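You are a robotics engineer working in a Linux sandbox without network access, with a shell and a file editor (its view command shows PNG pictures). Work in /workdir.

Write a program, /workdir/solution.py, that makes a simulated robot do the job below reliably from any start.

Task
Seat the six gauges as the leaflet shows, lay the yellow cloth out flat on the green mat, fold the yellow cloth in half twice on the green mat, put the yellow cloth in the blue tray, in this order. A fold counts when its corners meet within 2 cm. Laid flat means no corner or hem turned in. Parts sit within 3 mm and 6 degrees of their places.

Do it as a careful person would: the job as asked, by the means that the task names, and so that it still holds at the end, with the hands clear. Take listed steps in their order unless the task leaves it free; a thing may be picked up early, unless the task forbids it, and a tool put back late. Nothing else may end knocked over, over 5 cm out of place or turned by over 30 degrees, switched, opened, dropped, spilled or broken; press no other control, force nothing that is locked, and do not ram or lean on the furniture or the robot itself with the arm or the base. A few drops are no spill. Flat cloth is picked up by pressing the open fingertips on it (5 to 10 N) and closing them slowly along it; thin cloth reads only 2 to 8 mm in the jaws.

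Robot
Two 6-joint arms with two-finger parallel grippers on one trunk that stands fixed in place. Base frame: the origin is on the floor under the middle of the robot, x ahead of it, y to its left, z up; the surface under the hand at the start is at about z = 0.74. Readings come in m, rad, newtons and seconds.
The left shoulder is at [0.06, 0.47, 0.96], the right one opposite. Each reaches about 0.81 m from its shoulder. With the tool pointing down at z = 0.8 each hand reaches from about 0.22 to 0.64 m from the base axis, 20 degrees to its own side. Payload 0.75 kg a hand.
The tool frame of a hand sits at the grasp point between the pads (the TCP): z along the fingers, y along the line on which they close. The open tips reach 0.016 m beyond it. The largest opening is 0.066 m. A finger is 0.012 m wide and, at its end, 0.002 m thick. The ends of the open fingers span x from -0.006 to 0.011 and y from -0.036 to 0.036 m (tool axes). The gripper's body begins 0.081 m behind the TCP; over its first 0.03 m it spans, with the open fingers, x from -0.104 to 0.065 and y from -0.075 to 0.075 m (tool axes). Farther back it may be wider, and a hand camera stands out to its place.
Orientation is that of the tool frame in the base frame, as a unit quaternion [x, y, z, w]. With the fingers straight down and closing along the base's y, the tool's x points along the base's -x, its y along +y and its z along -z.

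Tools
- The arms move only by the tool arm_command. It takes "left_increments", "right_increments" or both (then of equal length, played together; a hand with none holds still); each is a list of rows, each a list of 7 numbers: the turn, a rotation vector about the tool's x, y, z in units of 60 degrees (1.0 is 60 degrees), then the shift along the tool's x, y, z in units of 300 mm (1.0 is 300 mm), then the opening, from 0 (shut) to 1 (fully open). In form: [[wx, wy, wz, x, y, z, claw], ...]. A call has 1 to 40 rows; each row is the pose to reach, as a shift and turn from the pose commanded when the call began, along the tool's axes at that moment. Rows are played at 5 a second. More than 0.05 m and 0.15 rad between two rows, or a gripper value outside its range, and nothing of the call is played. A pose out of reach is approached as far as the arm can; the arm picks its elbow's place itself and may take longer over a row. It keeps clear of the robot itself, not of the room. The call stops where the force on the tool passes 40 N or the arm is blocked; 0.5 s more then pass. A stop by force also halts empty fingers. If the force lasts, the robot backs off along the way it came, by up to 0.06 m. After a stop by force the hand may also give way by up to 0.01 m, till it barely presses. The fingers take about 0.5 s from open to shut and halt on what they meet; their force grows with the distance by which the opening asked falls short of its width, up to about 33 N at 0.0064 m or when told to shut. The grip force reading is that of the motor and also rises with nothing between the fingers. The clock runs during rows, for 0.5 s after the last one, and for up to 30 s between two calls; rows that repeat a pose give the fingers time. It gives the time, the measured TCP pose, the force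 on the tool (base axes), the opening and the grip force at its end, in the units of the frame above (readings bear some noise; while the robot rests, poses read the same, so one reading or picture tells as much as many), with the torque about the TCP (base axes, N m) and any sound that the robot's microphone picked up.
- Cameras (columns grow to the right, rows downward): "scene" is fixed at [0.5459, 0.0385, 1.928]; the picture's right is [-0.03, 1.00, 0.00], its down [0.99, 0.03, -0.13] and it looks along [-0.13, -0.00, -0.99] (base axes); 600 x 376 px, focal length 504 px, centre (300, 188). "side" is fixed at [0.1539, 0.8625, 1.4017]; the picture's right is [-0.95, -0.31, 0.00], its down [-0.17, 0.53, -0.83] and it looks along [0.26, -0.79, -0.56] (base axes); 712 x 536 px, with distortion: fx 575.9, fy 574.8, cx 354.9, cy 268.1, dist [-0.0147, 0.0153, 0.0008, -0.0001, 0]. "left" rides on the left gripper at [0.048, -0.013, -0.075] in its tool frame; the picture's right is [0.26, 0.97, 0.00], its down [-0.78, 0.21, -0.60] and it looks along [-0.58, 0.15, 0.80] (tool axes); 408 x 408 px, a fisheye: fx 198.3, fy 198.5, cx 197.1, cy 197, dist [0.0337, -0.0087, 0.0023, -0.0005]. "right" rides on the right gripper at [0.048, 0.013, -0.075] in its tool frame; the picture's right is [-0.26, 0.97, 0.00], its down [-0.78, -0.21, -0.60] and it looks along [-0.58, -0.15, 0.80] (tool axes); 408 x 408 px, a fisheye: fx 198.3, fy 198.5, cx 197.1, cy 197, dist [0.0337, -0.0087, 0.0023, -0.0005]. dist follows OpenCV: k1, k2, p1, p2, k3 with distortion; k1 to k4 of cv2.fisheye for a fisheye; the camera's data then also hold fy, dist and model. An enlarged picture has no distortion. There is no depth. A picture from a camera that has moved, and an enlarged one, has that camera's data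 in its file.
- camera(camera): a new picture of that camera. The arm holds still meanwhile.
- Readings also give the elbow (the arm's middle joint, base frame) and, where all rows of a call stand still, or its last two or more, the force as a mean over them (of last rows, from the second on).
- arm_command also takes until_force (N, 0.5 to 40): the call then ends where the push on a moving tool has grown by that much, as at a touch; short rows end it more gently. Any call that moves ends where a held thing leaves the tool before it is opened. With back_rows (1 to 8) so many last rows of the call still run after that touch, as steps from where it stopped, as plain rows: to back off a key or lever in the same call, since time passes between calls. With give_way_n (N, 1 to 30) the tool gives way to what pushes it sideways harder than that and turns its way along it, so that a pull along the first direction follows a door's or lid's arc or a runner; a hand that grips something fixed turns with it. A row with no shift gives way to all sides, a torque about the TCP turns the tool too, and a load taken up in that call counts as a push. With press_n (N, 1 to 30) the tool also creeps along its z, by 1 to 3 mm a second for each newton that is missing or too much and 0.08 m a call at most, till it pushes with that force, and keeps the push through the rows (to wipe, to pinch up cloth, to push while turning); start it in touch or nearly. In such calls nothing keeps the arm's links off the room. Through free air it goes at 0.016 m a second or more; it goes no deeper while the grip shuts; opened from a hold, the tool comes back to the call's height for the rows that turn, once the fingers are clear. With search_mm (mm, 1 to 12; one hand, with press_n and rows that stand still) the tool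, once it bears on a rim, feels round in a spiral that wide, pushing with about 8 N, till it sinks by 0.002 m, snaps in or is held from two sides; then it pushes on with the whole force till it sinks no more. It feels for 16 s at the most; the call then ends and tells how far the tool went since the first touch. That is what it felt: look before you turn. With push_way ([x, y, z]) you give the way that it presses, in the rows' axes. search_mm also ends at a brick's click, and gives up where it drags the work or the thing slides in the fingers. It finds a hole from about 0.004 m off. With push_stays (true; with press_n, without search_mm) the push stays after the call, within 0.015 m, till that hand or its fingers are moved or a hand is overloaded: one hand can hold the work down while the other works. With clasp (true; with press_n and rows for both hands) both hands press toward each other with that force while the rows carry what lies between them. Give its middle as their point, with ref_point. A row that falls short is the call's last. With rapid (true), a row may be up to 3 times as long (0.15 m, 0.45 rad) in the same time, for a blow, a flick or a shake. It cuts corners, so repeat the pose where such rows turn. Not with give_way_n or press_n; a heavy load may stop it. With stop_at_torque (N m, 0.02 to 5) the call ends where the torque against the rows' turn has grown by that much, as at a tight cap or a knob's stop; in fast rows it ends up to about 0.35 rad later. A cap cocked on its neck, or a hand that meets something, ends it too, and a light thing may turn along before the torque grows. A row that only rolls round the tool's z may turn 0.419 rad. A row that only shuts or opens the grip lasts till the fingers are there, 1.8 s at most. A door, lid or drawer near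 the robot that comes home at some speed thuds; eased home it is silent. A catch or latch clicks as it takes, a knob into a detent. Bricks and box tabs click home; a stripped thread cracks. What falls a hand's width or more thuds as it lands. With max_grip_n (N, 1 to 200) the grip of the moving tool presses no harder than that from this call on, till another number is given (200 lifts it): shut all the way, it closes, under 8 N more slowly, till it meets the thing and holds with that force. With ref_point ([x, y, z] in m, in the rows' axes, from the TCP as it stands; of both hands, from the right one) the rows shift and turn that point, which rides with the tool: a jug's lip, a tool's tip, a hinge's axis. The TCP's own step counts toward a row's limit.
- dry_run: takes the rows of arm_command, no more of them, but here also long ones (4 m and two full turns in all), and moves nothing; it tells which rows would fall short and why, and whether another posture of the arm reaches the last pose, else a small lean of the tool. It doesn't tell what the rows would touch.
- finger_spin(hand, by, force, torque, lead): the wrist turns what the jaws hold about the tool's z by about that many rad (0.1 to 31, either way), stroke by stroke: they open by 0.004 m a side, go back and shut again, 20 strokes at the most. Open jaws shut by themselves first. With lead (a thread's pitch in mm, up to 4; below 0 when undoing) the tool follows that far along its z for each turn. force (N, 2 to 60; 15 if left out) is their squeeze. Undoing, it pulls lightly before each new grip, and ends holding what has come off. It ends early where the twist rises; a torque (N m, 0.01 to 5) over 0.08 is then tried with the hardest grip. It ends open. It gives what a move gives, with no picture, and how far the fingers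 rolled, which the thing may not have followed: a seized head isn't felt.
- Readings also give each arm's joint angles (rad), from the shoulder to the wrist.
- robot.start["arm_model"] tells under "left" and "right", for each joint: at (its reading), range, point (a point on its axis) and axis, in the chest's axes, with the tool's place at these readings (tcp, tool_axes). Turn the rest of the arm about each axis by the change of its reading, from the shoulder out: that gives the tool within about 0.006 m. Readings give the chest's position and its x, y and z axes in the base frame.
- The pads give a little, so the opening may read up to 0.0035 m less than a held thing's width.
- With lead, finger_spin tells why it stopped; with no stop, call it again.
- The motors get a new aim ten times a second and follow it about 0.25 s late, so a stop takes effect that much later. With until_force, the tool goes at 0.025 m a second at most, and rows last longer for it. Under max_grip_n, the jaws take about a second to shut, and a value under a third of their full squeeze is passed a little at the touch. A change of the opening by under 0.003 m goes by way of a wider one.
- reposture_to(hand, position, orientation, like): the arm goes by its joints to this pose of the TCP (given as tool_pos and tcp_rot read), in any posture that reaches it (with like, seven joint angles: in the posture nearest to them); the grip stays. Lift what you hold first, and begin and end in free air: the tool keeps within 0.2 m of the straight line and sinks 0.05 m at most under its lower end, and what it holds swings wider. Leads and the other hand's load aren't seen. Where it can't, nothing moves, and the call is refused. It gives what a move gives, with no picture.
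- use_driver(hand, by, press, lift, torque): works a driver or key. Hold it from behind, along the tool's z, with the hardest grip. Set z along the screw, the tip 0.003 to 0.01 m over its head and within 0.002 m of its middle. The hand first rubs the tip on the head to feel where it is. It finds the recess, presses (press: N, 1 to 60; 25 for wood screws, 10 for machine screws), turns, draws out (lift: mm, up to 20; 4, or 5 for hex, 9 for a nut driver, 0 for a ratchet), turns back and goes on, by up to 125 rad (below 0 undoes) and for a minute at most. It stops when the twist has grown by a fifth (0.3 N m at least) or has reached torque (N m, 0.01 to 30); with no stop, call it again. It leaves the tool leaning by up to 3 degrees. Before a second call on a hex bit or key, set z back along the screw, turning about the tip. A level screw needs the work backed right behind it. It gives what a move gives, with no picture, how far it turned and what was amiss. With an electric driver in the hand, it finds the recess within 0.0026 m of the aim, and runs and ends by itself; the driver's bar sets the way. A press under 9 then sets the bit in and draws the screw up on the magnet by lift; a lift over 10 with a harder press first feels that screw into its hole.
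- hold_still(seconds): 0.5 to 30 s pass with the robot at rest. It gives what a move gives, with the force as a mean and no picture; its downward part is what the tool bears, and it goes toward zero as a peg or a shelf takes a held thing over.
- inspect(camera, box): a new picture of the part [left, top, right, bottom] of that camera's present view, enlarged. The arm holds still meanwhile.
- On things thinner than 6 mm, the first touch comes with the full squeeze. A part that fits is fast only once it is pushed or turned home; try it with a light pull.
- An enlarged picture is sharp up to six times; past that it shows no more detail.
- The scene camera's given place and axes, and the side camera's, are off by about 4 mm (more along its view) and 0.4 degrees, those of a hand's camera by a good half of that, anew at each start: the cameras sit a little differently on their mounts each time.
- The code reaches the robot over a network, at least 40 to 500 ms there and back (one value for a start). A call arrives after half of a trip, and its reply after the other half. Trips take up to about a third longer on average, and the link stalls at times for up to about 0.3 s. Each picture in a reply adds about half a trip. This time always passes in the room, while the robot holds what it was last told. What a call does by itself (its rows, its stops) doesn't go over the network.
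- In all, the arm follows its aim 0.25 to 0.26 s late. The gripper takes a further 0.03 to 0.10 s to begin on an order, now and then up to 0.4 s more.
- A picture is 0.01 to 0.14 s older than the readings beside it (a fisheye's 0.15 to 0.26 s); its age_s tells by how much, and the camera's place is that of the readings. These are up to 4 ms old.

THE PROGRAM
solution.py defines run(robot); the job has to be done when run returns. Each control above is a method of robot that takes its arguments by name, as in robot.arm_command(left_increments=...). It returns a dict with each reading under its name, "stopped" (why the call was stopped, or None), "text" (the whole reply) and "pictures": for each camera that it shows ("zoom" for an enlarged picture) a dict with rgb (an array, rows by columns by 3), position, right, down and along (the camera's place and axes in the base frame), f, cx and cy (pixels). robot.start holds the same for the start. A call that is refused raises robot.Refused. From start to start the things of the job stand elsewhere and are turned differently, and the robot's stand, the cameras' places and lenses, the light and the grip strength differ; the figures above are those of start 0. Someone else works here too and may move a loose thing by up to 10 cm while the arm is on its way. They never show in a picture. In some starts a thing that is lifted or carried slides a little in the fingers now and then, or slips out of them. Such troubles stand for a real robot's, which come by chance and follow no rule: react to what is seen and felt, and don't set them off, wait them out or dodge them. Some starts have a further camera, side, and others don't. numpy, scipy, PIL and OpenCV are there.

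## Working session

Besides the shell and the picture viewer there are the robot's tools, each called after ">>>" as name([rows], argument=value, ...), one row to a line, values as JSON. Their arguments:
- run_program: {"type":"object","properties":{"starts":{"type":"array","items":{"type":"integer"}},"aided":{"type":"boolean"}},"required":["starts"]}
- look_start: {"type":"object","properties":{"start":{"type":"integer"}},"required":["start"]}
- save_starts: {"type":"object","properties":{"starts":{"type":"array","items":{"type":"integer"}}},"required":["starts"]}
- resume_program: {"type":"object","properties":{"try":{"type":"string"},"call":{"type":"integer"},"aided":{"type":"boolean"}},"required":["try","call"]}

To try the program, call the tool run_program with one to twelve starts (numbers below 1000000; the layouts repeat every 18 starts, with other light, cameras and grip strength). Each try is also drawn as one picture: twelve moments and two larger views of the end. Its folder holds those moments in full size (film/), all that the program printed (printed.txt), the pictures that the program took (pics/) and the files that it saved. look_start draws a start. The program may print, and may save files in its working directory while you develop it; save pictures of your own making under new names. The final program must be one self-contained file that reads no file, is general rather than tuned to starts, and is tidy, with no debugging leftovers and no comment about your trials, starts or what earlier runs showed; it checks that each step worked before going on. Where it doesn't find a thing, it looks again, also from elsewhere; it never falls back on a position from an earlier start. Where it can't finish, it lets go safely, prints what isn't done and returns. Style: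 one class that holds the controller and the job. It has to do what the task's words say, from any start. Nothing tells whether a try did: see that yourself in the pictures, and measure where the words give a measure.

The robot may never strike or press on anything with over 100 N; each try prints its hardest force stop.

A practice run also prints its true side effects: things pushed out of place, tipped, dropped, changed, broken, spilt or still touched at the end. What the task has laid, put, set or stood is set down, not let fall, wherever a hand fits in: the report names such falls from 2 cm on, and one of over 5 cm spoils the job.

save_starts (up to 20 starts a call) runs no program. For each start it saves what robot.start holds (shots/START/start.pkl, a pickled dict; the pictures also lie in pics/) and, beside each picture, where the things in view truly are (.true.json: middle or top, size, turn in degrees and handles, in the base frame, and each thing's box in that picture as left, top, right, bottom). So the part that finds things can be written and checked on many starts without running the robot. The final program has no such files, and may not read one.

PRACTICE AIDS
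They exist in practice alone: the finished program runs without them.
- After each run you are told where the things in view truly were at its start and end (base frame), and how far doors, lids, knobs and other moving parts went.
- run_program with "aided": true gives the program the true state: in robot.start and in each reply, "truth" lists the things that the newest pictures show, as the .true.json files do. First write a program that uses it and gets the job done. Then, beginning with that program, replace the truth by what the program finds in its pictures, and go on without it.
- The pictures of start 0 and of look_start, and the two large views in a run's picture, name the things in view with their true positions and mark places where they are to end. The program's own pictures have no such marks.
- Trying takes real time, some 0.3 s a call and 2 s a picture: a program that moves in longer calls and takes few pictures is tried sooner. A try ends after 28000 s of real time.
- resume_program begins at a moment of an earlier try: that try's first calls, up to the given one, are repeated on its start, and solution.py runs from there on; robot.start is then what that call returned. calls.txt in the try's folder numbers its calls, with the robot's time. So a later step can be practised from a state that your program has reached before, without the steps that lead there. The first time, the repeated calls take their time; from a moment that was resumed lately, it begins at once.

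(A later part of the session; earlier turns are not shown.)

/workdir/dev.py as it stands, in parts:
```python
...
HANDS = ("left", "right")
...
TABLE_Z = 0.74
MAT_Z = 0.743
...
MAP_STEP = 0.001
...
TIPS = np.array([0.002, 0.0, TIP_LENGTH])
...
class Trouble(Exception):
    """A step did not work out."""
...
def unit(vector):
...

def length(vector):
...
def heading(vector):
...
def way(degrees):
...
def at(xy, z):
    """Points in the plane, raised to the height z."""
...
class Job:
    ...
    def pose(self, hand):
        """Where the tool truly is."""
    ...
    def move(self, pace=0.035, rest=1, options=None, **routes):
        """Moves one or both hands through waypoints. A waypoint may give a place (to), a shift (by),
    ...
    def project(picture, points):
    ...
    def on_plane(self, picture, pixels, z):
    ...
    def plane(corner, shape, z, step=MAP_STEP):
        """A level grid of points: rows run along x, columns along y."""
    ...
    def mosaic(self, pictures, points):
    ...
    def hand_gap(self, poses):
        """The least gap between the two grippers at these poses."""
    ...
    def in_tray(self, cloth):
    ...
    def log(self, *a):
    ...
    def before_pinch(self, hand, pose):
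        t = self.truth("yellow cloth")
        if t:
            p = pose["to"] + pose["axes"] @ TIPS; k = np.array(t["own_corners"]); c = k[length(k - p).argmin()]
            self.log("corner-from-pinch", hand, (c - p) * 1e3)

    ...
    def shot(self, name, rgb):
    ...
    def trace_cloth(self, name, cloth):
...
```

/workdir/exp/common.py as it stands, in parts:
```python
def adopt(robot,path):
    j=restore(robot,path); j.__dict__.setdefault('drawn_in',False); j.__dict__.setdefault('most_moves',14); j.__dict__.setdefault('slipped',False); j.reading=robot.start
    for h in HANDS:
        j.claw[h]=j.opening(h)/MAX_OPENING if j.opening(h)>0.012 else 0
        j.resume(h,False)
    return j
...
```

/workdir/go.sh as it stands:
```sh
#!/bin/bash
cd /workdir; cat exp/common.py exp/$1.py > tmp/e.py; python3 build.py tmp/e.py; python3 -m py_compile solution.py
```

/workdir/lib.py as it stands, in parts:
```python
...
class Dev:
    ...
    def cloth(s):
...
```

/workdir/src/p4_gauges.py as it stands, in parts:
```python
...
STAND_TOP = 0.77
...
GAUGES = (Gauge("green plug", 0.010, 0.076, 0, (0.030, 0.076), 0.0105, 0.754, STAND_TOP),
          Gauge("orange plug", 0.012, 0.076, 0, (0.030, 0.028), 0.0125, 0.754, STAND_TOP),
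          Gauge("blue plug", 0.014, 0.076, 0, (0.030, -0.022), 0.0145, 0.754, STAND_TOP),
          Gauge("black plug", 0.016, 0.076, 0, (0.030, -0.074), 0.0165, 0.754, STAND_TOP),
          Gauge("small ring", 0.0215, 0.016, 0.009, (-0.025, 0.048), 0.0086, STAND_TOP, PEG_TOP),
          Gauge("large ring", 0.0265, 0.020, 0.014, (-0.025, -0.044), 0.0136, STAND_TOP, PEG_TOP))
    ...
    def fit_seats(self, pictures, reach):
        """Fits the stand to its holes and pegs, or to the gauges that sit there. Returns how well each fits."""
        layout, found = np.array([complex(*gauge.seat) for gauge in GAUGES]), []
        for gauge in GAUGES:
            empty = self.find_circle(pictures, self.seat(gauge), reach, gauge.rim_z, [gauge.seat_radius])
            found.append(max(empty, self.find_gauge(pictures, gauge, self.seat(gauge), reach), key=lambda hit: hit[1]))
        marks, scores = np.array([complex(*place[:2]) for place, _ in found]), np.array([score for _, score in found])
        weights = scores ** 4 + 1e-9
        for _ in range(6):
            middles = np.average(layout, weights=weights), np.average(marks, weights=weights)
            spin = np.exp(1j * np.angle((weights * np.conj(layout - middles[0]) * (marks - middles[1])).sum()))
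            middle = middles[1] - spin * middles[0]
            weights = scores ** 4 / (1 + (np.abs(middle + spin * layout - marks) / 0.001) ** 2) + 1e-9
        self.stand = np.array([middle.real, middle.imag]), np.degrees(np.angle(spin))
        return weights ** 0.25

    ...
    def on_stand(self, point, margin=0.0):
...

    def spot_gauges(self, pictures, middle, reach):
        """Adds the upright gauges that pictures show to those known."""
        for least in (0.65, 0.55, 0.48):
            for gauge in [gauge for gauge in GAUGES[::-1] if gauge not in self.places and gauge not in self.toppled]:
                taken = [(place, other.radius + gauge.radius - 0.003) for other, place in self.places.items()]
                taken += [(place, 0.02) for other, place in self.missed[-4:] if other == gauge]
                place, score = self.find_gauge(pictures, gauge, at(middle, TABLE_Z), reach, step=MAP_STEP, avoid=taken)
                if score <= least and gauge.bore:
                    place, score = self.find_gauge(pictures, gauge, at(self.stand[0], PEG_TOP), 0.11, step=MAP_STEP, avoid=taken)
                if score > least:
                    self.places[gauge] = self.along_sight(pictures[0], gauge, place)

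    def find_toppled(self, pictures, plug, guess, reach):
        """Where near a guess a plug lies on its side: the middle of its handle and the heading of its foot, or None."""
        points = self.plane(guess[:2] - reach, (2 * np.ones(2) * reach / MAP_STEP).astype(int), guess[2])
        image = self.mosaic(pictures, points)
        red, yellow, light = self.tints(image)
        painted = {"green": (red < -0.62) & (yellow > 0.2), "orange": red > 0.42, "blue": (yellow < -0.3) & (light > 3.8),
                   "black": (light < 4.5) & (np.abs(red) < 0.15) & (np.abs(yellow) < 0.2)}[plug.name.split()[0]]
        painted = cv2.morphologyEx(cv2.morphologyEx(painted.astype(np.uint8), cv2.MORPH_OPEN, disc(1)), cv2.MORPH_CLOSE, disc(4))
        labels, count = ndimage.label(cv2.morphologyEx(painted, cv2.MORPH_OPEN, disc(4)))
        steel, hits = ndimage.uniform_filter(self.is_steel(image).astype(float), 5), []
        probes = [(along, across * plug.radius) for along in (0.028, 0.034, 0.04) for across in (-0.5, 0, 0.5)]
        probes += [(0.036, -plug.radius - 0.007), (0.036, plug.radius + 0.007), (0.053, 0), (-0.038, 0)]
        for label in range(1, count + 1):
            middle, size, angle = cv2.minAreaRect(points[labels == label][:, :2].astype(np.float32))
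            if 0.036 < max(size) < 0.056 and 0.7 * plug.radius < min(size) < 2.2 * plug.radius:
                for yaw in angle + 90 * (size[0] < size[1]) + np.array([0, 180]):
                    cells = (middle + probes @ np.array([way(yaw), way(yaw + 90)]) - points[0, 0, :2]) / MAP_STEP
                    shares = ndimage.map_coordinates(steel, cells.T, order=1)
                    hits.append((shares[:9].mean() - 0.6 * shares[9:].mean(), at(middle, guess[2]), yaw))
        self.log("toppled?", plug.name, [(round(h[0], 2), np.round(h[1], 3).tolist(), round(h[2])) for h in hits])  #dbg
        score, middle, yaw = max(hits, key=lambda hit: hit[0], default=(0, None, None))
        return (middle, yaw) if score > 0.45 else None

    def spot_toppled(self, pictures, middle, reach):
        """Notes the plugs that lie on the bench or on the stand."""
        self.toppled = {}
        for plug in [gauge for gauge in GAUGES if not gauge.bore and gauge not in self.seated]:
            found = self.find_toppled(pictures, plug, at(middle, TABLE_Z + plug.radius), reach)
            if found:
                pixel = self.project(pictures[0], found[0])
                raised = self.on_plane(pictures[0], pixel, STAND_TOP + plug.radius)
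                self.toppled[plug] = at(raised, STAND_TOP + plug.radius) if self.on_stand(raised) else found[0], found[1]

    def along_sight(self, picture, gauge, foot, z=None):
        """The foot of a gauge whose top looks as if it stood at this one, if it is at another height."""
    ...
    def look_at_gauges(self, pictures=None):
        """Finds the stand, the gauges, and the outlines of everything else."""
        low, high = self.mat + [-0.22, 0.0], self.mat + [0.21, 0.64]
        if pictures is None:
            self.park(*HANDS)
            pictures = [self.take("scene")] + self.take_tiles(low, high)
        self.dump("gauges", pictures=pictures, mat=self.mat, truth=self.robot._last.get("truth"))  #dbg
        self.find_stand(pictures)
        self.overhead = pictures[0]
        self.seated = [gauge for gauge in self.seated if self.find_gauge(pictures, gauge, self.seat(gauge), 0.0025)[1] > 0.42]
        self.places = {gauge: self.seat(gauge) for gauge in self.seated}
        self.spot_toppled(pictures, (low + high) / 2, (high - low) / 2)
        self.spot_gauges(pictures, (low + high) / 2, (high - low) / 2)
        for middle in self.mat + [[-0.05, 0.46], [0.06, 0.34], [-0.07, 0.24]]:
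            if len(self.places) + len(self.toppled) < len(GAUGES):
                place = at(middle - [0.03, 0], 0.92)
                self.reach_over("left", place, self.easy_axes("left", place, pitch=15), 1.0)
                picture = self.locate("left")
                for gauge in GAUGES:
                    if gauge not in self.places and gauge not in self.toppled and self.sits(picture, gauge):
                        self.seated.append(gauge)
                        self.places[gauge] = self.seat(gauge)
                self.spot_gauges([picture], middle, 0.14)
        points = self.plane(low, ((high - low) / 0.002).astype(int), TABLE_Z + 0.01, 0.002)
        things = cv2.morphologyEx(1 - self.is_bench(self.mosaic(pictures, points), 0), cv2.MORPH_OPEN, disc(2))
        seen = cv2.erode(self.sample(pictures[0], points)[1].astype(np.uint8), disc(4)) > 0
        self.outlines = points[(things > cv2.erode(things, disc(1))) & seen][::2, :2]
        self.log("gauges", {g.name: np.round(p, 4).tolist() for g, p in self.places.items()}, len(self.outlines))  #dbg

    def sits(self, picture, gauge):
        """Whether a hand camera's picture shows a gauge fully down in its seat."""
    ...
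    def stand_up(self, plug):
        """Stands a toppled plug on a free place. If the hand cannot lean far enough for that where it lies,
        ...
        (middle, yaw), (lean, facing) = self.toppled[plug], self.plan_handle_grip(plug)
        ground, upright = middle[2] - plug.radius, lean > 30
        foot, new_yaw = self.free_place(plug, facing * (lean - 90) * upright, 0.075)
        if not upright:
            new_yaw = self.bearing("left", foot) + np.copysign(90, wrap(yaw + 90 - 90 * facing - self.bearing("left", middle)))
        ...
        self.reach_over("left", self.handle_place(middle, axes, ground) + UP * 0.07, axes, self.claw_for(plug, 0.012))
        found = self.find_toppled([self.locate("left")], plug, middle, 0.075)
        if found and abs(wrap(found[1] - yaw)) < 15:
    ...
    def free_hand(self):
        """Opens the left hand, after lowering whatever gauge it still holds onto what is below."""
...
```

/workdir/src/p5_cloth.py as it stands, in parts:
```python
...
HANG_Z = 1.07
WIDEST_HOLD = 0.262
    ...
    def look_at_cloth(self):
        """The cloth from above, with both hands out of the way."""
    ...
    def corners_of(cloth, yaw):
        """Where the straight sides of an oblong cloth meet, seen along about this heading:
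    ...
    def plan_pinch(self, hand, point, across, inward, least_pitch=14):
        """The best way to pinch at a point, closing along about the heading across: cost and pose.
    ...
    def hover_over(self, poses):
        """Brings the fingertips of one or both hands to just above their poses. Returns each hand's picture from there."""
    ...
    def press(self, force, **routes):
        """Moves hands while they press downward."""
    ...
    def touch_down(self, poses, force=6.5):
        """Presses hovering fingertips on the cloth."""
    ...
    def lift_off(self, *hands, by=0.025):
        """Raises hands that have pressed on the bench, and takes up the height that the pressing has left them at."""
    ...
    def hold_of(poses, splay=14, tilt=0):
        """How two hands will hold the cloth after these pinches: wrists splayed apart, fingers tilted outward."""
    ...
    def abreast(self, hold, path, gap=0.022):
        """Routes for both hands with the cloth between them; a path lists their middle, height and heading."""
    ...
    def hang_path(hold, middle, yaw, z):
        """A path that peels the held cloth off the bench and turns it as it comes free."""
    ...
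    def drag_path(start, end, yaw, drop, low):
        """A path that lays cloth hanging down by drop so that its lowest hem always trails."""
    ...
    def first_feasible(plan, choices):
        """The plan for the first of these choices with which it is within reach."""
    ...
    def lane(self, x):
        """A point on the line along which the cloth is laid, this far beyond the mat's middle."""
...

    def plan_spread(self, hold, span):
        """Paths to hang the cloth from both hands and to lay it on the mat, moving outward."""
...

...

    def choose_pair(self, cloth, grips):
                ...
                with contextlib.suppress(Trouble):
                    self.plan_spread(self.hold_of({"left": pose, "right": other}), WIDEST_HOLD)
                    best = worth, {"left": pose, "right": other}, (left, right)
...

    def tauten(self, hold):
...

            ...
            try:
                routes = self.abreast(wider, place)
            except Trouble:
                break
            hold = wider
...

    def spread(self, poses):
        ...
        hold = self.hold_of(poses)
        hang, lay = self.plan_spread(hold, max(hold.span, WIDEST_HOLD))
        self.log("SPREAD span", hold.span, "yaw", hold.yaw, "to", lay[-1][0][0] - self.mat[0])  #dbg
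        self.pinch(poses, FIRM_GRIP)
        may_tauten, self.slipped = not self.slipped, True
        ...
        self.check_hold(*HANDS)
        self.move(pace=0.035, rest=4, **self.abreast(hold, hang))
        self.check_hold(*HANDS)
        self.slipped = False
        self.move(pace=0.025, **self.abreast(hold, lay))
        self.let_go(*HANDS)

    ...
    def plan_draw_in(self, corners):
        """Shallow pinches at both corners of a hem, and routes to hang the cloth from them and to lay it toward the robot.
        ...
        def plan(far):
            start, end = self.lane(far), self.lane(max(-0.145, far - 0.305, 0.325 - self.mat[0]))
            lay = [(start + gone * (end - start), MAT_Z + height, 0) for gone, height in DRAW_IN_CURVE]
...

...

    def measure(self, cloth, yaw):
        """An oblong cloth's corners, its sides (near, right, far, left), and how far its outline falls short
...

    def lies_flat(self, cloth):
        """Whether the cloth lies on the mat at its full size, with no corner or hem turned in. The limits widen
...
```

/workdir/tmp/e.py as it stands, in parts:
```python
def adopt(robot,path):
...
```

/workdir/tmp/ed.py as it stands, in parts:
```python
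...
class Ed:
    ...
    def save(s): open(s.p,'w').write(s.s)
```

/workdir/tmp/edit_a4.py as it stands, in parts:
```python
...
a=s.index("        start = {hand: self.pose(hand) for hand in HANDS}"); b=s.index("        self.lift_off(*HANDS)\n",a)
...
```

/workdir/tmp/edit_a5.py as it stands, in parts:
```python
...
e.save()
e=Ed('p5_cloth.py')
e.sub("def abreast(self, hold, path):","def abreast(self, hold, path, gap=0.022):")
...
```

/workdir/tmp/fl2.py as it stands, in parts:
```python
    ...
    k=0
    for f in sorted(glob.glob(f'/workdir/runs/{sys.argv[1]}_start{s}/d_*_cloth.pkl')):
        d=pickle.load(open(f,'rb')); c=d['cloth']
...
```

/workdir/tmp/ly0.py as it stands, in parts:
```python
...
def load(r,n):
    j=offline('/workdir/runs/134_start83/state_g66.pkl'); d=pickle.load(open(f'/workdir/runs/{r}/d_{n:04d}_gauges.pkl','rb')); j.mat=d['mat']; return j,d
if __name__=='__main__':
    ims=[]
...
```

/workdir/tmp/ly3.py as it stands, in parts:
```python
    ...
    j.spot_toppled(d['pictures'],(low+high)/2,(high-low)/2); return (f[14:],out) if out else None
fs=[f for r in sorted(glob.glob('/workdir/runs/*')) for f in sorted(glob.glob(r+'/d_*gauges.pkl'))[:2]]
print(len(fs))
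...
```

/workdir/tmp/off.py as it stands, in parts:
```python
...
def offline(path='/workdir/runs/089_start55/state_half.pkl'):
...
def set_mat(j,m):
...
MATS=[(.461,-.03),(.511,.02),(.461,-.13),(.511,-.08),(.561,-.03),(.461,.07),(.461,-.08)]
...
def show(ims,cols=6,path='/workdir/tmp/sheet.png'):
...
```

```bash
cd /workdir; cat > tmp/edit1.py <<'EOF'
import sys
sys.path.insert(0,'tmp'); from ed import Ed
e=Ed('p4_gauges.py')
e.sub('''    def spot_gauges(self, pictures, middle, reach):
        """Adds the upright gauges that pictures show to those known."""
        for least in (0.65, 0.55, 0.48):
            for gauge in [gauge for gauge in GAUGES[::-1] if gauge not in self.places and gauge not in self.toppled]:
''','''    def unseen(self):
        return [gauge for gauge in GAUGES[::-1] if gauge not in self.places and gauge not in self.toppled]

    def spot_gauges(self, pictures, middle, reach):
        """Adds the gauges that pictures show to those known, the surest first."""
        for least in (0.65, 0.55, 0.48):
            for gauge in self.unseen():
''')
e.sub('''                    self.places[gauge] = self.along_sight(pictures[0], gauge, place)

''','''                    self.places[gauge] = self.along_sight(pictures[0], gauge, place)
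            for plug in [gauge for gauge in self.unseen() if not gauge.bore]:
                found = self.find_toppled(pictures, plug, at(middle, TABLE_Z + plug.radius), reach, least + 0.1)
                if found:
                    raised = at(self.on_plane(pictures[0], self.project(pictures[0], found[0]), STAND_TOP + plug.radius), STAND_TOP + plug.radius)
                    self.toppled[plug] = raised if self.on_stand(raised) else found[0], found[1]

''')
e.rep('spot_toppled','')
e.sub("def find_toppled(self, pictures, plug, guess, reach):","def find_toppled(self, pictures, plug, guess, reach, least):")
e.sub("if score > 0.45 else None","if score > least else None")
e.sub("plug, middle, 0.075)","plug, middle, 0.075, 0.4)")
e.sub('''        self.spot_toppled(pictures, (low + high) / 2, (high - low) / 2)
''','''        self.toppled = {}
''')
e.sub("if len(self.places) + len(self.toppled) < len(GAUGES):","if self.unseen():")
e.sub('''                for gauge in GAUGES:
                    if gauge not in self.places and gauge not in self.toppled and self.sits(picture, gauge):''','''                for gauge in self.unseen():
                    if self.sits(picture, gauge):''')
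e.save()
e=Ed('p5_cloth.py')
e.rep('plan_spread','''
    def plan_spread(self, hold):
        """Routes to hang the cloth from both hands and to lay it on the mat, moving outward."""
        def plan(far):
            start = self.lane(max(-0.2, far - 0.31, 0.28 - self.mat[0]))
            lay = self.abreast(hold, [(start, HANG_Z, 0)] + self.drag_path(start, self.lane(far), 0, 0.25, MAT_Z + 0.035))
            return self.abreast(hold, self.hang_path(hold, self.lane(-0.12), 0, HANG_Z)), lay

        return self.first_feasible(plan, np.arange(0.14, 0.02, -0.015))
''')
e.sub('''self.plan_spread(self.hold_of({"left": pose, "right": other}), WIDEST_HOLD)''','''self.plan_spread(self.hold_of({"left": pose, "right": other}))''')
e.sub('''        hang, lay = self.plan_spread(hold, max(hold.span, WIDEST_HOLD))
        self.log("SPREAD span", hold.span, "yaw", hold.yaw, "to", lay[-1][0][0] - self.mat[0])  #dbg
''','''        self.log("SPREAD span", hold.span, "yaw", hold.yaw)  #dbg
''')
e.sub('''        self.move(pace=0.035, rest=4, **self.abreast(hold, hang))
''','''        hang, lay = self.plan_spread(hold)
        self.move(pace=0.035, rest=4, **hang)
''')
e.sub("self.move(pace=0.025, **self.abreast(hold, lay))","self.move(pace=0.025, **lay)")
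e.sub('''                routes = self.abreast(wider, place)
''','''                routes = self.abreast(wider, place)
                self.abreast(wider, self.hang_path(wider, self.lane(-0.12), 0, HANG_Z))
''')
e.sub("self.lane(max(-0.145, far - 0.305, 0.325 - self.mat[0]))","self.lane(max(-0.172, far - 0.31, 0.32 - self.mat[0]))")
e.sub('''    def measure(self, cloth, yaw):''','''    def smooth(self, cloth, index):
        """Holds the cloth down with one hand, and wipes the corner of that number outward with the other."""
        corners, hand, other = self.corners_of(cloth, 0), *sorted(HANDS, reverse=index in (1, 2))
        outward = unit(corners[index] - corners[index - 2])
        tip = cloth["outline"][(cloth["outline"] @ outward).argmax()]
        wipe = self.plan_pinch(hand, tip - 0.022 * outward, heading(outward), heading(-outward), 2)[1]
        for far, aside in itertools.product((0.21, 0.25, 0.18), (0, 0.04, -0.04)):
            point = corners[index] - far * outward + aside * way(heading(outward) + 90)
            anchor = self.plan_pinch(other, point, heading(outward) + 90, 0, 2)[1]
            if wipe and anchor and self.hand_gap([(pose["to"], pose["axes"]) for pose in (wipe, anchor)]) > 0.04:
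                break
        else:
            raise Trouble("the cloth's corner cannot be smoothed")
        poses = {hand: dict(wipe, claw=0.1), other: anchor}
        self.log("SMOOTH", index, far, aside)  #dbg
        self.hover_over(poses)
        self.touch_down(poses, 4)
        self.press(4, **{hand: [{"by": at((length(corners[index] - tip) + 0.04) * outward, 0)}, {"rows": 2}], other: [{}, {}]})
        self.lift_off(*HANDS, by=0.06)

    def measure(self, cloth, yaw):''')
e.save()
EOF
python3 tmp/edit1.py; python3 build.py;python3 tmp/ly1.py | grep -v "^[a-z]"; cat > tmp/sm.py <<'EOF'
import sys; sys.path.insert(0,'/workdir/tmp')
from off import *
j=offline('/workdir/runs/134_start82/state_n353f0.pkl'); j.log=lambda *a:print(*a,end=' | ') if a[0]=='SMOOTH' else None
def stop(poses): raise KeyError
j.hover_over=stop
for m in MATS:
    set_mat(j,m); print('\n',m,end=' ')
    k=np.array([[-.15,.15],[-.15,-.15],[.15,-.15],[.15,.15]])+j.lane(max(-0.172,0.32-m[0])+0.15)
    o=np.vstack([np.linspace(k[i],k[(i+1)%4],300,endpoint=False) for i in range(4)]); c={'outline':o}
    for i in range(4):
        try: j.smooth(c,i)
        except KeyError: pass
        except Trouble as e: print('X',i,end=' | ')
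    p,h,l=j.plan_draw_in(k[:2]); tp=[r['to']+r['axes']@TIPS for r in l['left']]; print('draw',round(tp[0][0]-m[0],3),round(tp[-1][0]-m[0],3),end='')
    h,l=j.plan_spread(j.hold_of(p)._replace(span=0.15)); r=l['left'][-1]; print(' spread',round((r['to']+r['axes']@TIPS)[0]-m[0],3),end='')
EOF
python3 tmp/sm.py
cat > exp/e66.py <<'EOF'
def run(robot):
    import glob
    t=robot.start['time_s']
    if t<200:
        path={87:'134_start83/state_g66',122:'134_start78/state_g77',150:'048_start58/state_g86'}[min((87,122,150),key=lambda x:abs(x-t))]
        j=adopt(robot,'/workdir/runs/'+path+'.pkl'); j.toppled={}; j.missed=[]; j.tiles=None; j.log('go')
        for k in range(3):
            j.look_at_gauges(); j.shot('see',j.mosaic([j.overhead],j.plane(j.mat+[-0.25,0],(420,560),0.752,0.001)))
            if not j.toppled: break
            try: j.stand_up(next(iter(j.toppled)))
            except Trouble as e: j.log('TROUBLE',e); j.free_hand()
    else:
        j=adopt(robot,'/workdir/runs/134_start82/state_n353f0.pkl'); j.pics=True
        for i in (0,1,None):
            c=j.look_at_cloth(); j.trace_cloth('c',c); j.lies_flat(c)
            if i is not None: j.smooth(c,i)
EOF
./go.sh e66
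```

```text
134_start83 60 {'orange plug': ([0.369, 0.199, 0.752], 233)} 5 2.2
    45 1 (array([0.30964401, 0.07217459, 0.743     ]), -137.90117836218542) 0.2
134_start78 71 {'orange plug': ([0.351, 0.231, 0.752], 214)} 5 1.6
    33 1 (array([0.31430833, 0.1200463 , 0.743     ]), -124.00513478464455) 0.2
028_start22 83 {'blue plug': ([0.512, 0.454, 0.754], 190)} 5 1.9
    0 -1 (array([0.41134339, 0.09324109, 0.743     ]), -47.00731988378633) 0.1
027_start25 118 {'black plug': ([0.464, 0.178, 0.756], 328)} 5 1.9
    0 1 (array([0.36568105, 0.0667532 , 0.743     ]), -52.84509499297008) 0.1
048_start58 94 {'black plug': ([0.469, 0.313, 0.756], 199)} 5 1.2
    0 -1 (array([0.41133386, 0.09253281, 0.743     ]), -47.061764975317296) 0.1
134_start74 132 {} 6 1.0
134_start78 33 {} 6 1.2

 (0.461, -0.03) SMOOTH 0 0.21 0 | SMOOTH 1 0.21 0 | SMOOTH 2 0.21 0 | SMOOTH 3 0.21 0 | draw 0.158 -0.143Traceback (most recent call last):
  File "/workdir/tmp/sm.py", line 15, in <module>
    h,l=j.plan_spread(j.hold_of(p)._replace(span=0.15)); r=l['left'][-1]; print(' spread',round((r['to']+r['axes']@TIPS)[0]-m[0],3),end='')
        ~~~~~~~~~~~~~^^^^^^^^^^^^^^^^^^^^^^^^^^^^^^^^^^
  File "/workdir/solution.py", line 1666, in plan_spread
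    return self.first_feasible(plan, np.arange(0.14, 0.02, -0.015))
           ~~~~~~~~~~~~~~~~~~~^^^^^^^^^^^^^^^^^^^^^^^^^^^^^^^^^^^^^
  File "/workdir/solution.py", line 1590, in first_feasible
    raise Trouble("the cloth cannot be laid within reach")
solution.Trouble: the cloth cannot be laid within reach
```

```bash
cd /workdir; sed -i "s/j.plan_spread(j.hold_of(p)._replace(span=0.15))/j.plan_spread(j.hold_of({h:dict(p[h],axes=tool_axes(0)) for h in HANDS})._replace(span=0.16))/" tmp/sm.py; python3 tmp/sm.py; echo; grep -E "STATE g86" runs/048_start58/log.txt
```

```text
 (0.461, -0.03) SMOOTH 0 0.21 0 | SMOOTH 1 0.21 0 | SMOOTH 2 0.21 0 | SMOOTH 3 0.21 0 | draw 0.158 -0.143 spread 0.14
 (0.511, 0.02) SMOOTH 0 0.21 0 | SMOOTH 1 0.21 0 | SMOOTH 2 0.21 0 | SMOOTH 3 0.21 0 | draw 0.158 -0.143 spread 0.14
 (0.461, -0.13) SMOOTH 0 0.21 0 | SMOOTH 1 0.21 -0.04 | SMOOTH 2 0.25 0 | X 3 | draw 0.158 -0.143 spread 0.08
 (0.511, -0.08) SMOOTH 0 0.21 0.04 | SMOOTH 1 0.21 0 | SMOOTH 2 0.21 0 | SMOOTH 3 0.21 -0.04 | draw 0.143 -0.158 spread 0.08
 (0.561, -0.03) SMOOTH 0 0.25 0 | SMOOTH 1 0.21 0 | SMOOTH 2 0.21 0 | X 3 | draw 0.113 -0.175 spread 0.08
 (0.461, 0.07) SMOOTH 0 0.21 0 | SMOOTH 1 0.21 0 | SMOOTH 2 0.21 0.04 | SMOOTH 3 0.21 0 | draw 0.158 -0.143 spread 0.14
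 (0.461, -0.08) SMOOTH 0 0.21 0 | SMOOTH 1 0.21 0 | SMOOTH 2 0.21 0 | SMOOTH 3 0.25 0 | draw 0.158 -0.143 spread 0.14
[c86 t150 w224] STATE g86
```

>>> resume_program(try="134_start83", call=66, aided=true)

```text
start 83: the program ran to its end; ended at 117 s after 27 calls; force stops 0; side effects: none; picture: runs/153_start83/film.png
truly, at the start (base frame, m): green plug gauge middle [0.415, 0.409, 0.778], turned 58.0 degrees; orange plug gauge middle [0.345, 0.155, 0.778], turned -159.0 degrees; blue plug gauge middle [0.331, 0.231, 0.778], turned 63.0 degrees; black plug gauge middle [0.43, 0.14, 0.778], turned 1.0 degrees; small ring gauge middle [0.335, 0.406, 0.748], turned -140.0 degrees; large ring gauge middle [0.422, 0.241, 0.75], turned 90.0 degrees; yellow cloth middle [0.362, -0.429, 0.763], its own corners [[0.284, -0.436, 0.756], [0.348, -0.496, 0.742], [0.31, -0.474, 0.768], [0.378, -0.315, 0.741]], 20% lying open; green mat top [0.461, -0.08, 0.743], turned 90.0 degrees; cloth tray top [0.586, -0.415, 0.744], turned -90.0 degrees; gauge stand middle [0.536, 0.255, 0.762], turned -90.0 degrees
truly, at the end (base frame, m): green plug gauge middle [0.566, 0.331, 0.792], turned 51.0 degrees; orange plug gauge middle [0.313, 0.068, 0.781], turned 160.0 degrees; blue plug gauge middle [0.33, 0.231, 0.778], turned 63.0 degrees; black plug gauge middle [0.43, 0.14, 0.778], turned 1.0 degrees; small ring gauge middle [0.335, 0.406, 0.748], turned -140.0 degrees; large ring gauge middle [0.422, 0.241, 0.75], turned 90.0 degrees; yellow cloth middle [0.362, -0.429, 0.763], its own corners [[0.284, -0.436, 0.756], [0.348, -0.496, 0.742], [0.31, -0.474, 0.768], [0.378, -0.315, 0.741]], 20% lying open; green mat top [0.461, -0.08, 0.743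], turned 90.0 degrees; cloth tray top [0.586, -0.415, 0.744], turned -90.0 degrees
```

>>> resume_program(try="048_start58", call=86, aided=true)

```text
start 58: the program ran to its end; ended at 185 s after 22 calls; force stops 0; side effects: none; picture: runs/154_start58/film.png
truly, at the start (base frame, m): green plug gauge middle [0.548, 0.408, 0.778], turned 90.0 degrees; orange plug gauge middle [0.392, 0.222, 0.778], turned 108.0 degrees; blue plug gauge middle [0.465, 0.452, 0.778], turned -143.0 degrees; black plug gauge middle [0.409, 0.29, 0.778], turned 135.0 degrees; small ring gauge middle [0.524, 0.318, 0.748], turned 100.0 degrees; large ring gauge middle [0.52, 0.236, 0.75], turned 157.0 degrees; yellow cloth middle [0.467, -0.405, 0.766], its own corners [[0.39, -0.392, 0.777], [0.471, -0.473, 0.742], [0.438, -0.471, 0.764], [0.486, -0.292, 0.741]], 19% lying open; green mat top [0.561, -0.03, 0.743], turned 90.0 degrees; cloth tray top [0.686, -0.365, 0.744], turned -90.0 degrees; gauge stand middle [0.636, 0.305, 0.762], turned -90.0 degrees
truly, at the end (base frame, m): green plug gauge middle [0.666, 0.381, 0.792], turned 128.0 degrees; orange plug gauge middle [0.666, 0.333, 0.792], turned -156.0 degrees; blue plug gauge middle [0.666, 0.283, 0.792], turned -87.0 degrees; black plug gauge middle [0.53, 0.027, 0.781], turned 42.0 degrees; small ring gauge middle [0.524, 0.318, 0.748], turned 100.0 degrees; large ring gauge middle [0.52, 0.236, 0.75], turned 157.0 degrees; yellow cloth middle [0.467, -0.405, 0.766], its own corners [[0.39, -0.392, 0.777], [0.471, -0.473, 0.742], [0.438, -0.471, 0.764], [0.486, -0.292, 0.741]], 19% lying open; green mat top [0.561, -0.03, 0.743], turned 90.0 degrees; cloth tray top [0.686, -0.365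, 0.744], turned -90.0 degrees
```

>>> resume_program(try="134_start82", call=353, aided=true)

```text
start 82: the program crashed; ended at 622 s after 1 calls; force stops 0; side effects: none; picture: runs/155_start82/film.png
truly, at the start (base frame, m): green plug gauge middle [0.439, 0.33, 0.778], turned -18.0 degrees; orange plug gauge middle [0.383, 0.235, 0.778], turned 7.0 degrees; blue plug gauge middle [0.54, 0.399, 0.778], turned 71.0 degrees; black plug gauge middle [0.468, 0.26, 0.778], turned 7.0 degrees; small ring gauge middle [0.485, 0.468, 0.748], turned 75.0 degrees; large ring gauge middle [0.53, 0.251, 0.75], turned 88.0 degrees; yellow cloth middle [0.457, -0.421, 0.761], its own corners [[0.392, -0.425, 0.773], [0.47, -0.495, 0.742], [0.448, -0.486, 0.743], [0.451, -0.3, 0.741]], 21% lying open; green mat top [0.561, -0.03, 0.743], turned 90.0 degrees; cloth tray top [0.686, -0.365, 0.744], turned -90.0 degrees; gauge stand middle [0.636, 0.305, 0.762], turned -90.0 degrees
truly, at the end (base frame, m): green plug gauge middle [0.67, 0.379, 0.792], turned 38.0 degrees; orange plug gauge middle [0.673, 0.331, 0.792], turned 92.0 degrees; blue plug gauge middle [0.675, 0.282, 0.792], turned 134.0 degrees; black plug gauge middle [0.678, 0.229, 0.792], turned 76.0 degrees; small ring gauge middle [0.617, 0.349, 0.778], turned 67.0 degrees; large ring gauge middle [0.621, 0.257, 0.78], turned 93.0 degrees; yellow cloth middle [0.527, -0.029, 0.747], its own corners [[0.681, 0.106, 0.746], [0.393, 0.116, 0.751], [0.396, -0.166, 0.744], [0.653, -0.173, 0.752]], 92% lying open; green mat top [0.561, -0.03, 0.743], turned 90.0 degrees; cloth tray top [0.686, -0.365, 0.744], turned -90.0 degrees
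Traceback (most recent call last):
  File "solution.py", line 2300, in run
    c=j.look_at_cloth(); j.trace_cloth('c',c); j.lies_flat(c)
  File "solution.py", line 1369, in look_at_cloth
    self.find_tray(frame)
    ~~~~~~~~~~~~~~^^^^^^^
  File "solution.py", line 1353, in find_tray
    self.around = np.vstack([self.posts(), [(*point, 0.003, TRAY_TOP) for point in rim]])
                             ~~~~~~~~~~^^
  File "solution.py", line 1041, in posts
    if but in self.toppled:
              ^^^^^^^^^^^^
AttributeError: 'Job' object has no attribute 'toppled'
```

```bash
cd /workdir; grep -E "STAND UP|GRIP|toppled\?|held|TROUBLE" runs/153_start83/log.txt runs/154_start58/log.txt | cut -c1-190; sed -i "s/j=restore(robot,path); j.__dict__.setdefault('drawn_in'/j=restore(robot,path); j.toppled={}; j.missed=[]; j.__dict__.setdefault('drawn_in'/" exp/common.py; ./go.sh e66
```

```text
runs/153_start83/log.txt:[c7 t90 w5] toppled? orange plug [(np.float64(0.03), [0.369, 0.199, 0.752], 53), (np.float64(1.0), [0.369, 0.199, 0.752], 233)]
runs/153_start83/log.txt:[c7 t90 w6] STAND UP orange plug 45 1 [0.3096 0.0722 0.743 ] -137.9
runs/153_start83/log.txt:[c9 t96 w9] toppled? orange plug [(np.float64(0.33), [0.362, 0.19, 0.752], 55), (np.float64(0.87), [0.362, 0.19, 0.752], 235)]
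runs/153_start83/log.txt:[c13 t102 w13] GRIP handle 0.016 [ 3.4 -2. 10.3]
runs/153_start83/log.txt:[c17 t108 w18] held orange plug [ 5.4 -7.2 -0.3 -0.5 0.3] 0.5197
runs/153_start83/log.txt:[c18 t110 w19] TROUBLE a pose is out of reach
runs/153_start83/log.txt:[c27 t116 w26] toppled? black plug []
runs/154_start58/log.txt:[c5 t154 w7] toppled? black plug [(np.float64(0.49), [0.47, 0.314, 0.756], 18), (np.float64(0.85), [0.47, 0.314, 0.756], 198)]
runs/154_start58/log.txt:[c5 t154 w8] STAND UP black plug 33 -1 [0.5313 0.0325 0.743 ] -72.85
runs/154_start58/log.txt:[c7 t161 w15] toppled? black plug [(np.float64(0.0), [0.464, 0.37, 0.756], 0), (np.float64(-0.0), [0.464, 0.37, 0.756], 180), (np.float64(0.38), [0.465, 0.312, 0.756
runs/154_start58/log.txt:[c10 t166 w19] GRIP handle 0.0165 [2. 0.5 8. ]
runs/154_start58/log.txt:[c14 t174 w32] held black plug [-3. -1.2 -0.9 -0.1 0. ] 0.3747
```

>>> resume_program(try="134_start82", call=353, aided=true)

```text
start 82: the program ran to its end; ended at 660 s after 25 calls; force stops 0; side effects: none; picture: runs/156_start82/film.png
truly, at the start (base frame, m): green plug gauge middle [0.439, 0.33, 0.778], turned -18.0 degrees; orange plug gauge middle [0.383, 0.235, 0.778], turned 7.0 degrees; blue plug gauge middle [0.54, 0.399, 0.778], turned 71.0 degrees; black plug gauge middle [0.468, 0.26, 0.778], turned 7.0 degrees; small ring gauge middle [0.485, 0.468, 0.748], turned 75.0 degrees; large ring gauge middle [0.53, 0.251, 0.75], turned 88.0 degrees; yellow cloth middle [0.457, -0.421, 0.761], its own corners [[0.392, -0.425, 0.773], [0.47, -0.495, 0.742], [0.448, -0.486, 0.743], [0.451, -0.3, 0.741]], 21% lying open; green mat top [0.561, -0.03, 0.743], turned 90.0 degrees; cloth tray top [0.686, -0.365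, 0.744], turned -90.0 degrees; gauge stand middle [0.636, 0.305, 0.762], turned -90.0 degrees
truly, at the end (base frame, m): green plug gauge middle [0.67, 0.379, 0.792], turned 38.0 degrees; orange plug gauge middle [0.673, 0.331, 0.792], turned 92.0 degrees; blue plug gauge middle [0.675, 0.282, 0.792], turned 134.0 degrees; black plug gauge middle [0.678, 0.229, 0.792], turned 76.0 degrees; small ring gauge middle [0.617, 0.349, 0.778], turned 67.0 degrees; large ring gauge middle [0.621, 0.257, 0.78], turned 93.0 degrees; yellow cloth middle [0.506, -0.031, 0.746], its own corners [[0.667, 0.099, 0.745], [0.382, 0.125, 0.752], [0.39, -0.141, 0.746], [0.624, -0.184, 0.754]], 93% lying open; green mat top [0.561, -0.03, 0.743], turned 90.0 degrees; cloth tray top [0.686, -0.365, 0.744], turned -90.0 degrees
```

```bash
cd /workdir; d=$(ls -d runs/156*); grep -E "FLAT|TRUE|SMOOTH|press_n" $d/log.txt | cut -c1-230; python3 sheet.py 3 400 $d/z_*_c.jpg
```

```text
[c3 t621 w1] TRUE 0.92 0.762 gaps [288. 394. 280. 282. 389. 257.] z [3. 8. 1. 9.]
[c3 t621 w1] FLAT? 0.9022 [299.2 268.2 283.1 289.4] [9.1 1.3 7.4 4.5]
[c3 t621 w1] SMOOTH 0 0.21 0
[c8 t631 w14] mv 5 l:[0.408,0.096,0.762] e[-2.5,0.4,-2.2] F[-12,12,10] w5.3 g0.0 r:[0.539,-0.038,0.762] e[0.7,3.7,0.2] F[-17,-13,11] w49.8 g0.0 {'press_n': 4, 'push_way': [0.3420201433254889, 0.0, 0.9396926207854144]}
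[c9 t634 w24] mv 13 l:[0.393,0.122,0.762] e[16.1,-11.1,-2.2] F[13,-17,8] w4.5 g0.0 r:[0.54,-0.037,0.762] e[1.4,4.5,0.3] F[-18,-13,11] w49.9 g0.0 {'press_n': 4, 'push_way': [0.3420201433254889, 0.0, 0.9396926207854144]}
[c14 t641 w32] TRUE 0.95 0.758 gaps [291. 383. 287. 289. 412. 259.] z [ 5. 8. 1. 11.]
[c14 t641 w32] FLAT? 0.9354 [295.6 275.5 289.9 300.1] [4.3 1. 8.3 2.6]
[c14 t641 w32] SMOOTH 1 0.25 0
[c19 t651 w42] mv 5 r:[0.401,-0.138,0.762] e[-1.5,3.3,-2.2] F[-2,-4,12] w5.9 g0.2 l:[0.565,0.009,0.763] e[0.9,-4.6,1.6] F[-14,16,11] w50.2 g0.6 {'press_n': 4, 'push_way': [0.39073112848906444, 0.0, 0.9205048534519473]}
[c20 t653 w50] mv 11 r:[0.377,-0.153,0.762] e[5.8,17.2,-2.5] F[12,11,8] w6.9 g2.7 l:[0.566,0.008,0.763] e[2.0,-5.8,1.6] F[-14,16,11] w50.2 g0.5 {'press_n': 4, 'push_way': [0.39073112848906444, 0.0, 0.9205048534519473]}
[c25 t660 w57] TRUE 0.93 0.76 gaps [286. 367. 286. 266. 392. 238.] z [ 2. 9. 3. 11.]
[c25 t660 w57] FLAT? 0.9124 [289. 280.1 291.1 287.2] [ 1.3 22.3 3.9 5.1]
```

View /workdir/tmp/sheet.png

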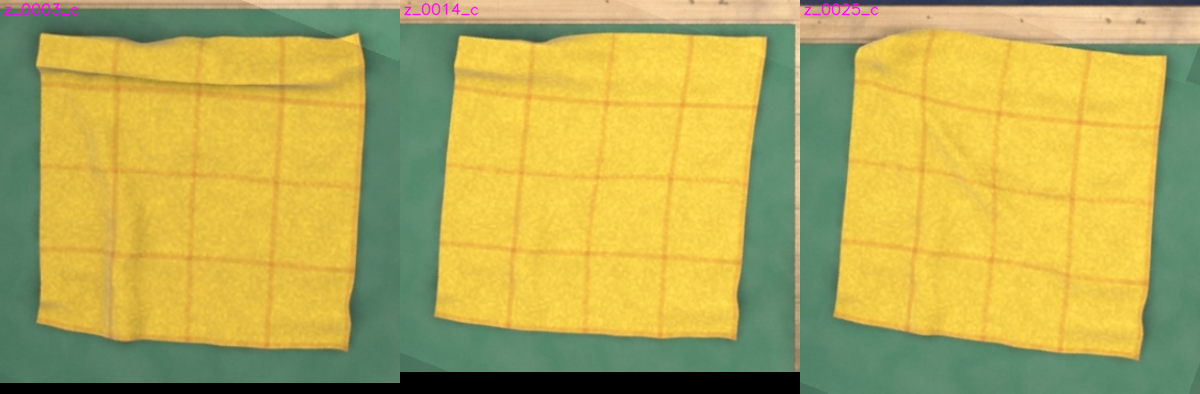

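```bash
cd /workdir; python3 - <<'EOF'
import sys
sys.path.insert(0,'tmp'); from ed import Ed
e=Ed('p5_cloth.py'); e.rep('smooth',''); e.save()
EOF
python3 build.py; grep -E "^\[c1[4-9] " runs/153_start83/log.txt | grep mv | cut -c1-330; cat > tmp/qs.py <<'EOF'
import sys; sys.path.insert(0,'/workdir/tmp')
from off import *
import re
def quarters(runs):
    out=[]
    for r in sorted(glob.glob('/workdir/runs/*')):
        if int(r.split('/')[-1][:3]) not in runs: continue
        for f in sorted(glob.glob(r+'/d_*_cloth.pkl')):
            d=pickle.load(open(f,'rb')); c=d['cloth']
            if not d['truth'] or not 0.2<c['area']/.09<0.3: continue
            k=np.array(d['truth']['own_corners']); gap=length(k[:,None]-k).max()
            if gap>0.06: continue
            st=glob.glob(r+'/state_n%df*.pkl'%int(f[-14:-10]))
            if st: out.append((f.split('/')[-2]+'c'+f[-13:-10],offline(st[0]),c,k,gap))
    return out
def tile(name,j,c,k,gap,z=1.4):
    im=cv2.resize(c['image'],None,fx=z,fy=z,interpolation=cv2.INTER_CUBIC).copy()
    for p,col in zip(k[np.argsort(k[:,2])],[(255,0,0),(255,0,255),(0,0,255),(0,255,255)]):
        q=(p[:2]-c['origin'])/MAP_STEP*z; cv2.circle(im,(int(q[1]),int(q[0])),2,col,-1)
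    cv2.putText(im,f"{name[:3]}/{name[9:]} g{gap*1e3:.0f} a{c['area']/.09:.3f}",(3,12),0,.42,(255,255,255)); return im
if __name__=='__main__':
    Q=[q for q in quarters(range(int(sys.argv[1]),int(sys.argv[2])+1)) if not q[1].in_tray(q[2]) and q[1].touch_ups<=int(sys.argv[3])]
    print(len(Q)); show([tile(*q) for q in Q[-20:]],5)
EOF
python3 tmp/qs.py 134 152 0
```

```text
[c14 t105 w15] mv 13 l:[0.312,0.073,0.891] e[2.1,0.5,0.7] F[-10,17,-3] w16.0 g32.6
[c15 t107 w16] mv 7 l:[0.305,0.065,0.853] e[2.5,-0.6,0.2] F[-3,18,2] w16.0 g33.3
[c16 t108 w17] mv 2 l:[0.305,0.065,0.833] e[2.3,-0.5,9.9] F[-2,5,4] w16.0 g33.2 left hand out of reach, approached as far as the arm can: row 1 (row 1: the arm would meet the robot's body; short by 0.011 m and 0.0 rad)
[c18 t110 w19] mv 10 l:[0.305,0.064,0.835] e[2.0,-3.0,52.5] F[0,-1,4] w16.0 g33.2 left hand out of reach, approached as far as the arm can: row 1 (row 1: the arm would meet the robot's body; short by 0.016 m and 0.017 rad)
[c19 t110 w19] mv 8 l:[0.305,0.064,0.834] e[-0.4,0.3,55.3] F[1,0,3] w16.0 g33.2 {'until_force': 15} left hand out of reach, approached as far as the arm can: row 1 (row 1: the arm would meet the robot's body; short by 0.018 m and 0.017 rad)
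21
```

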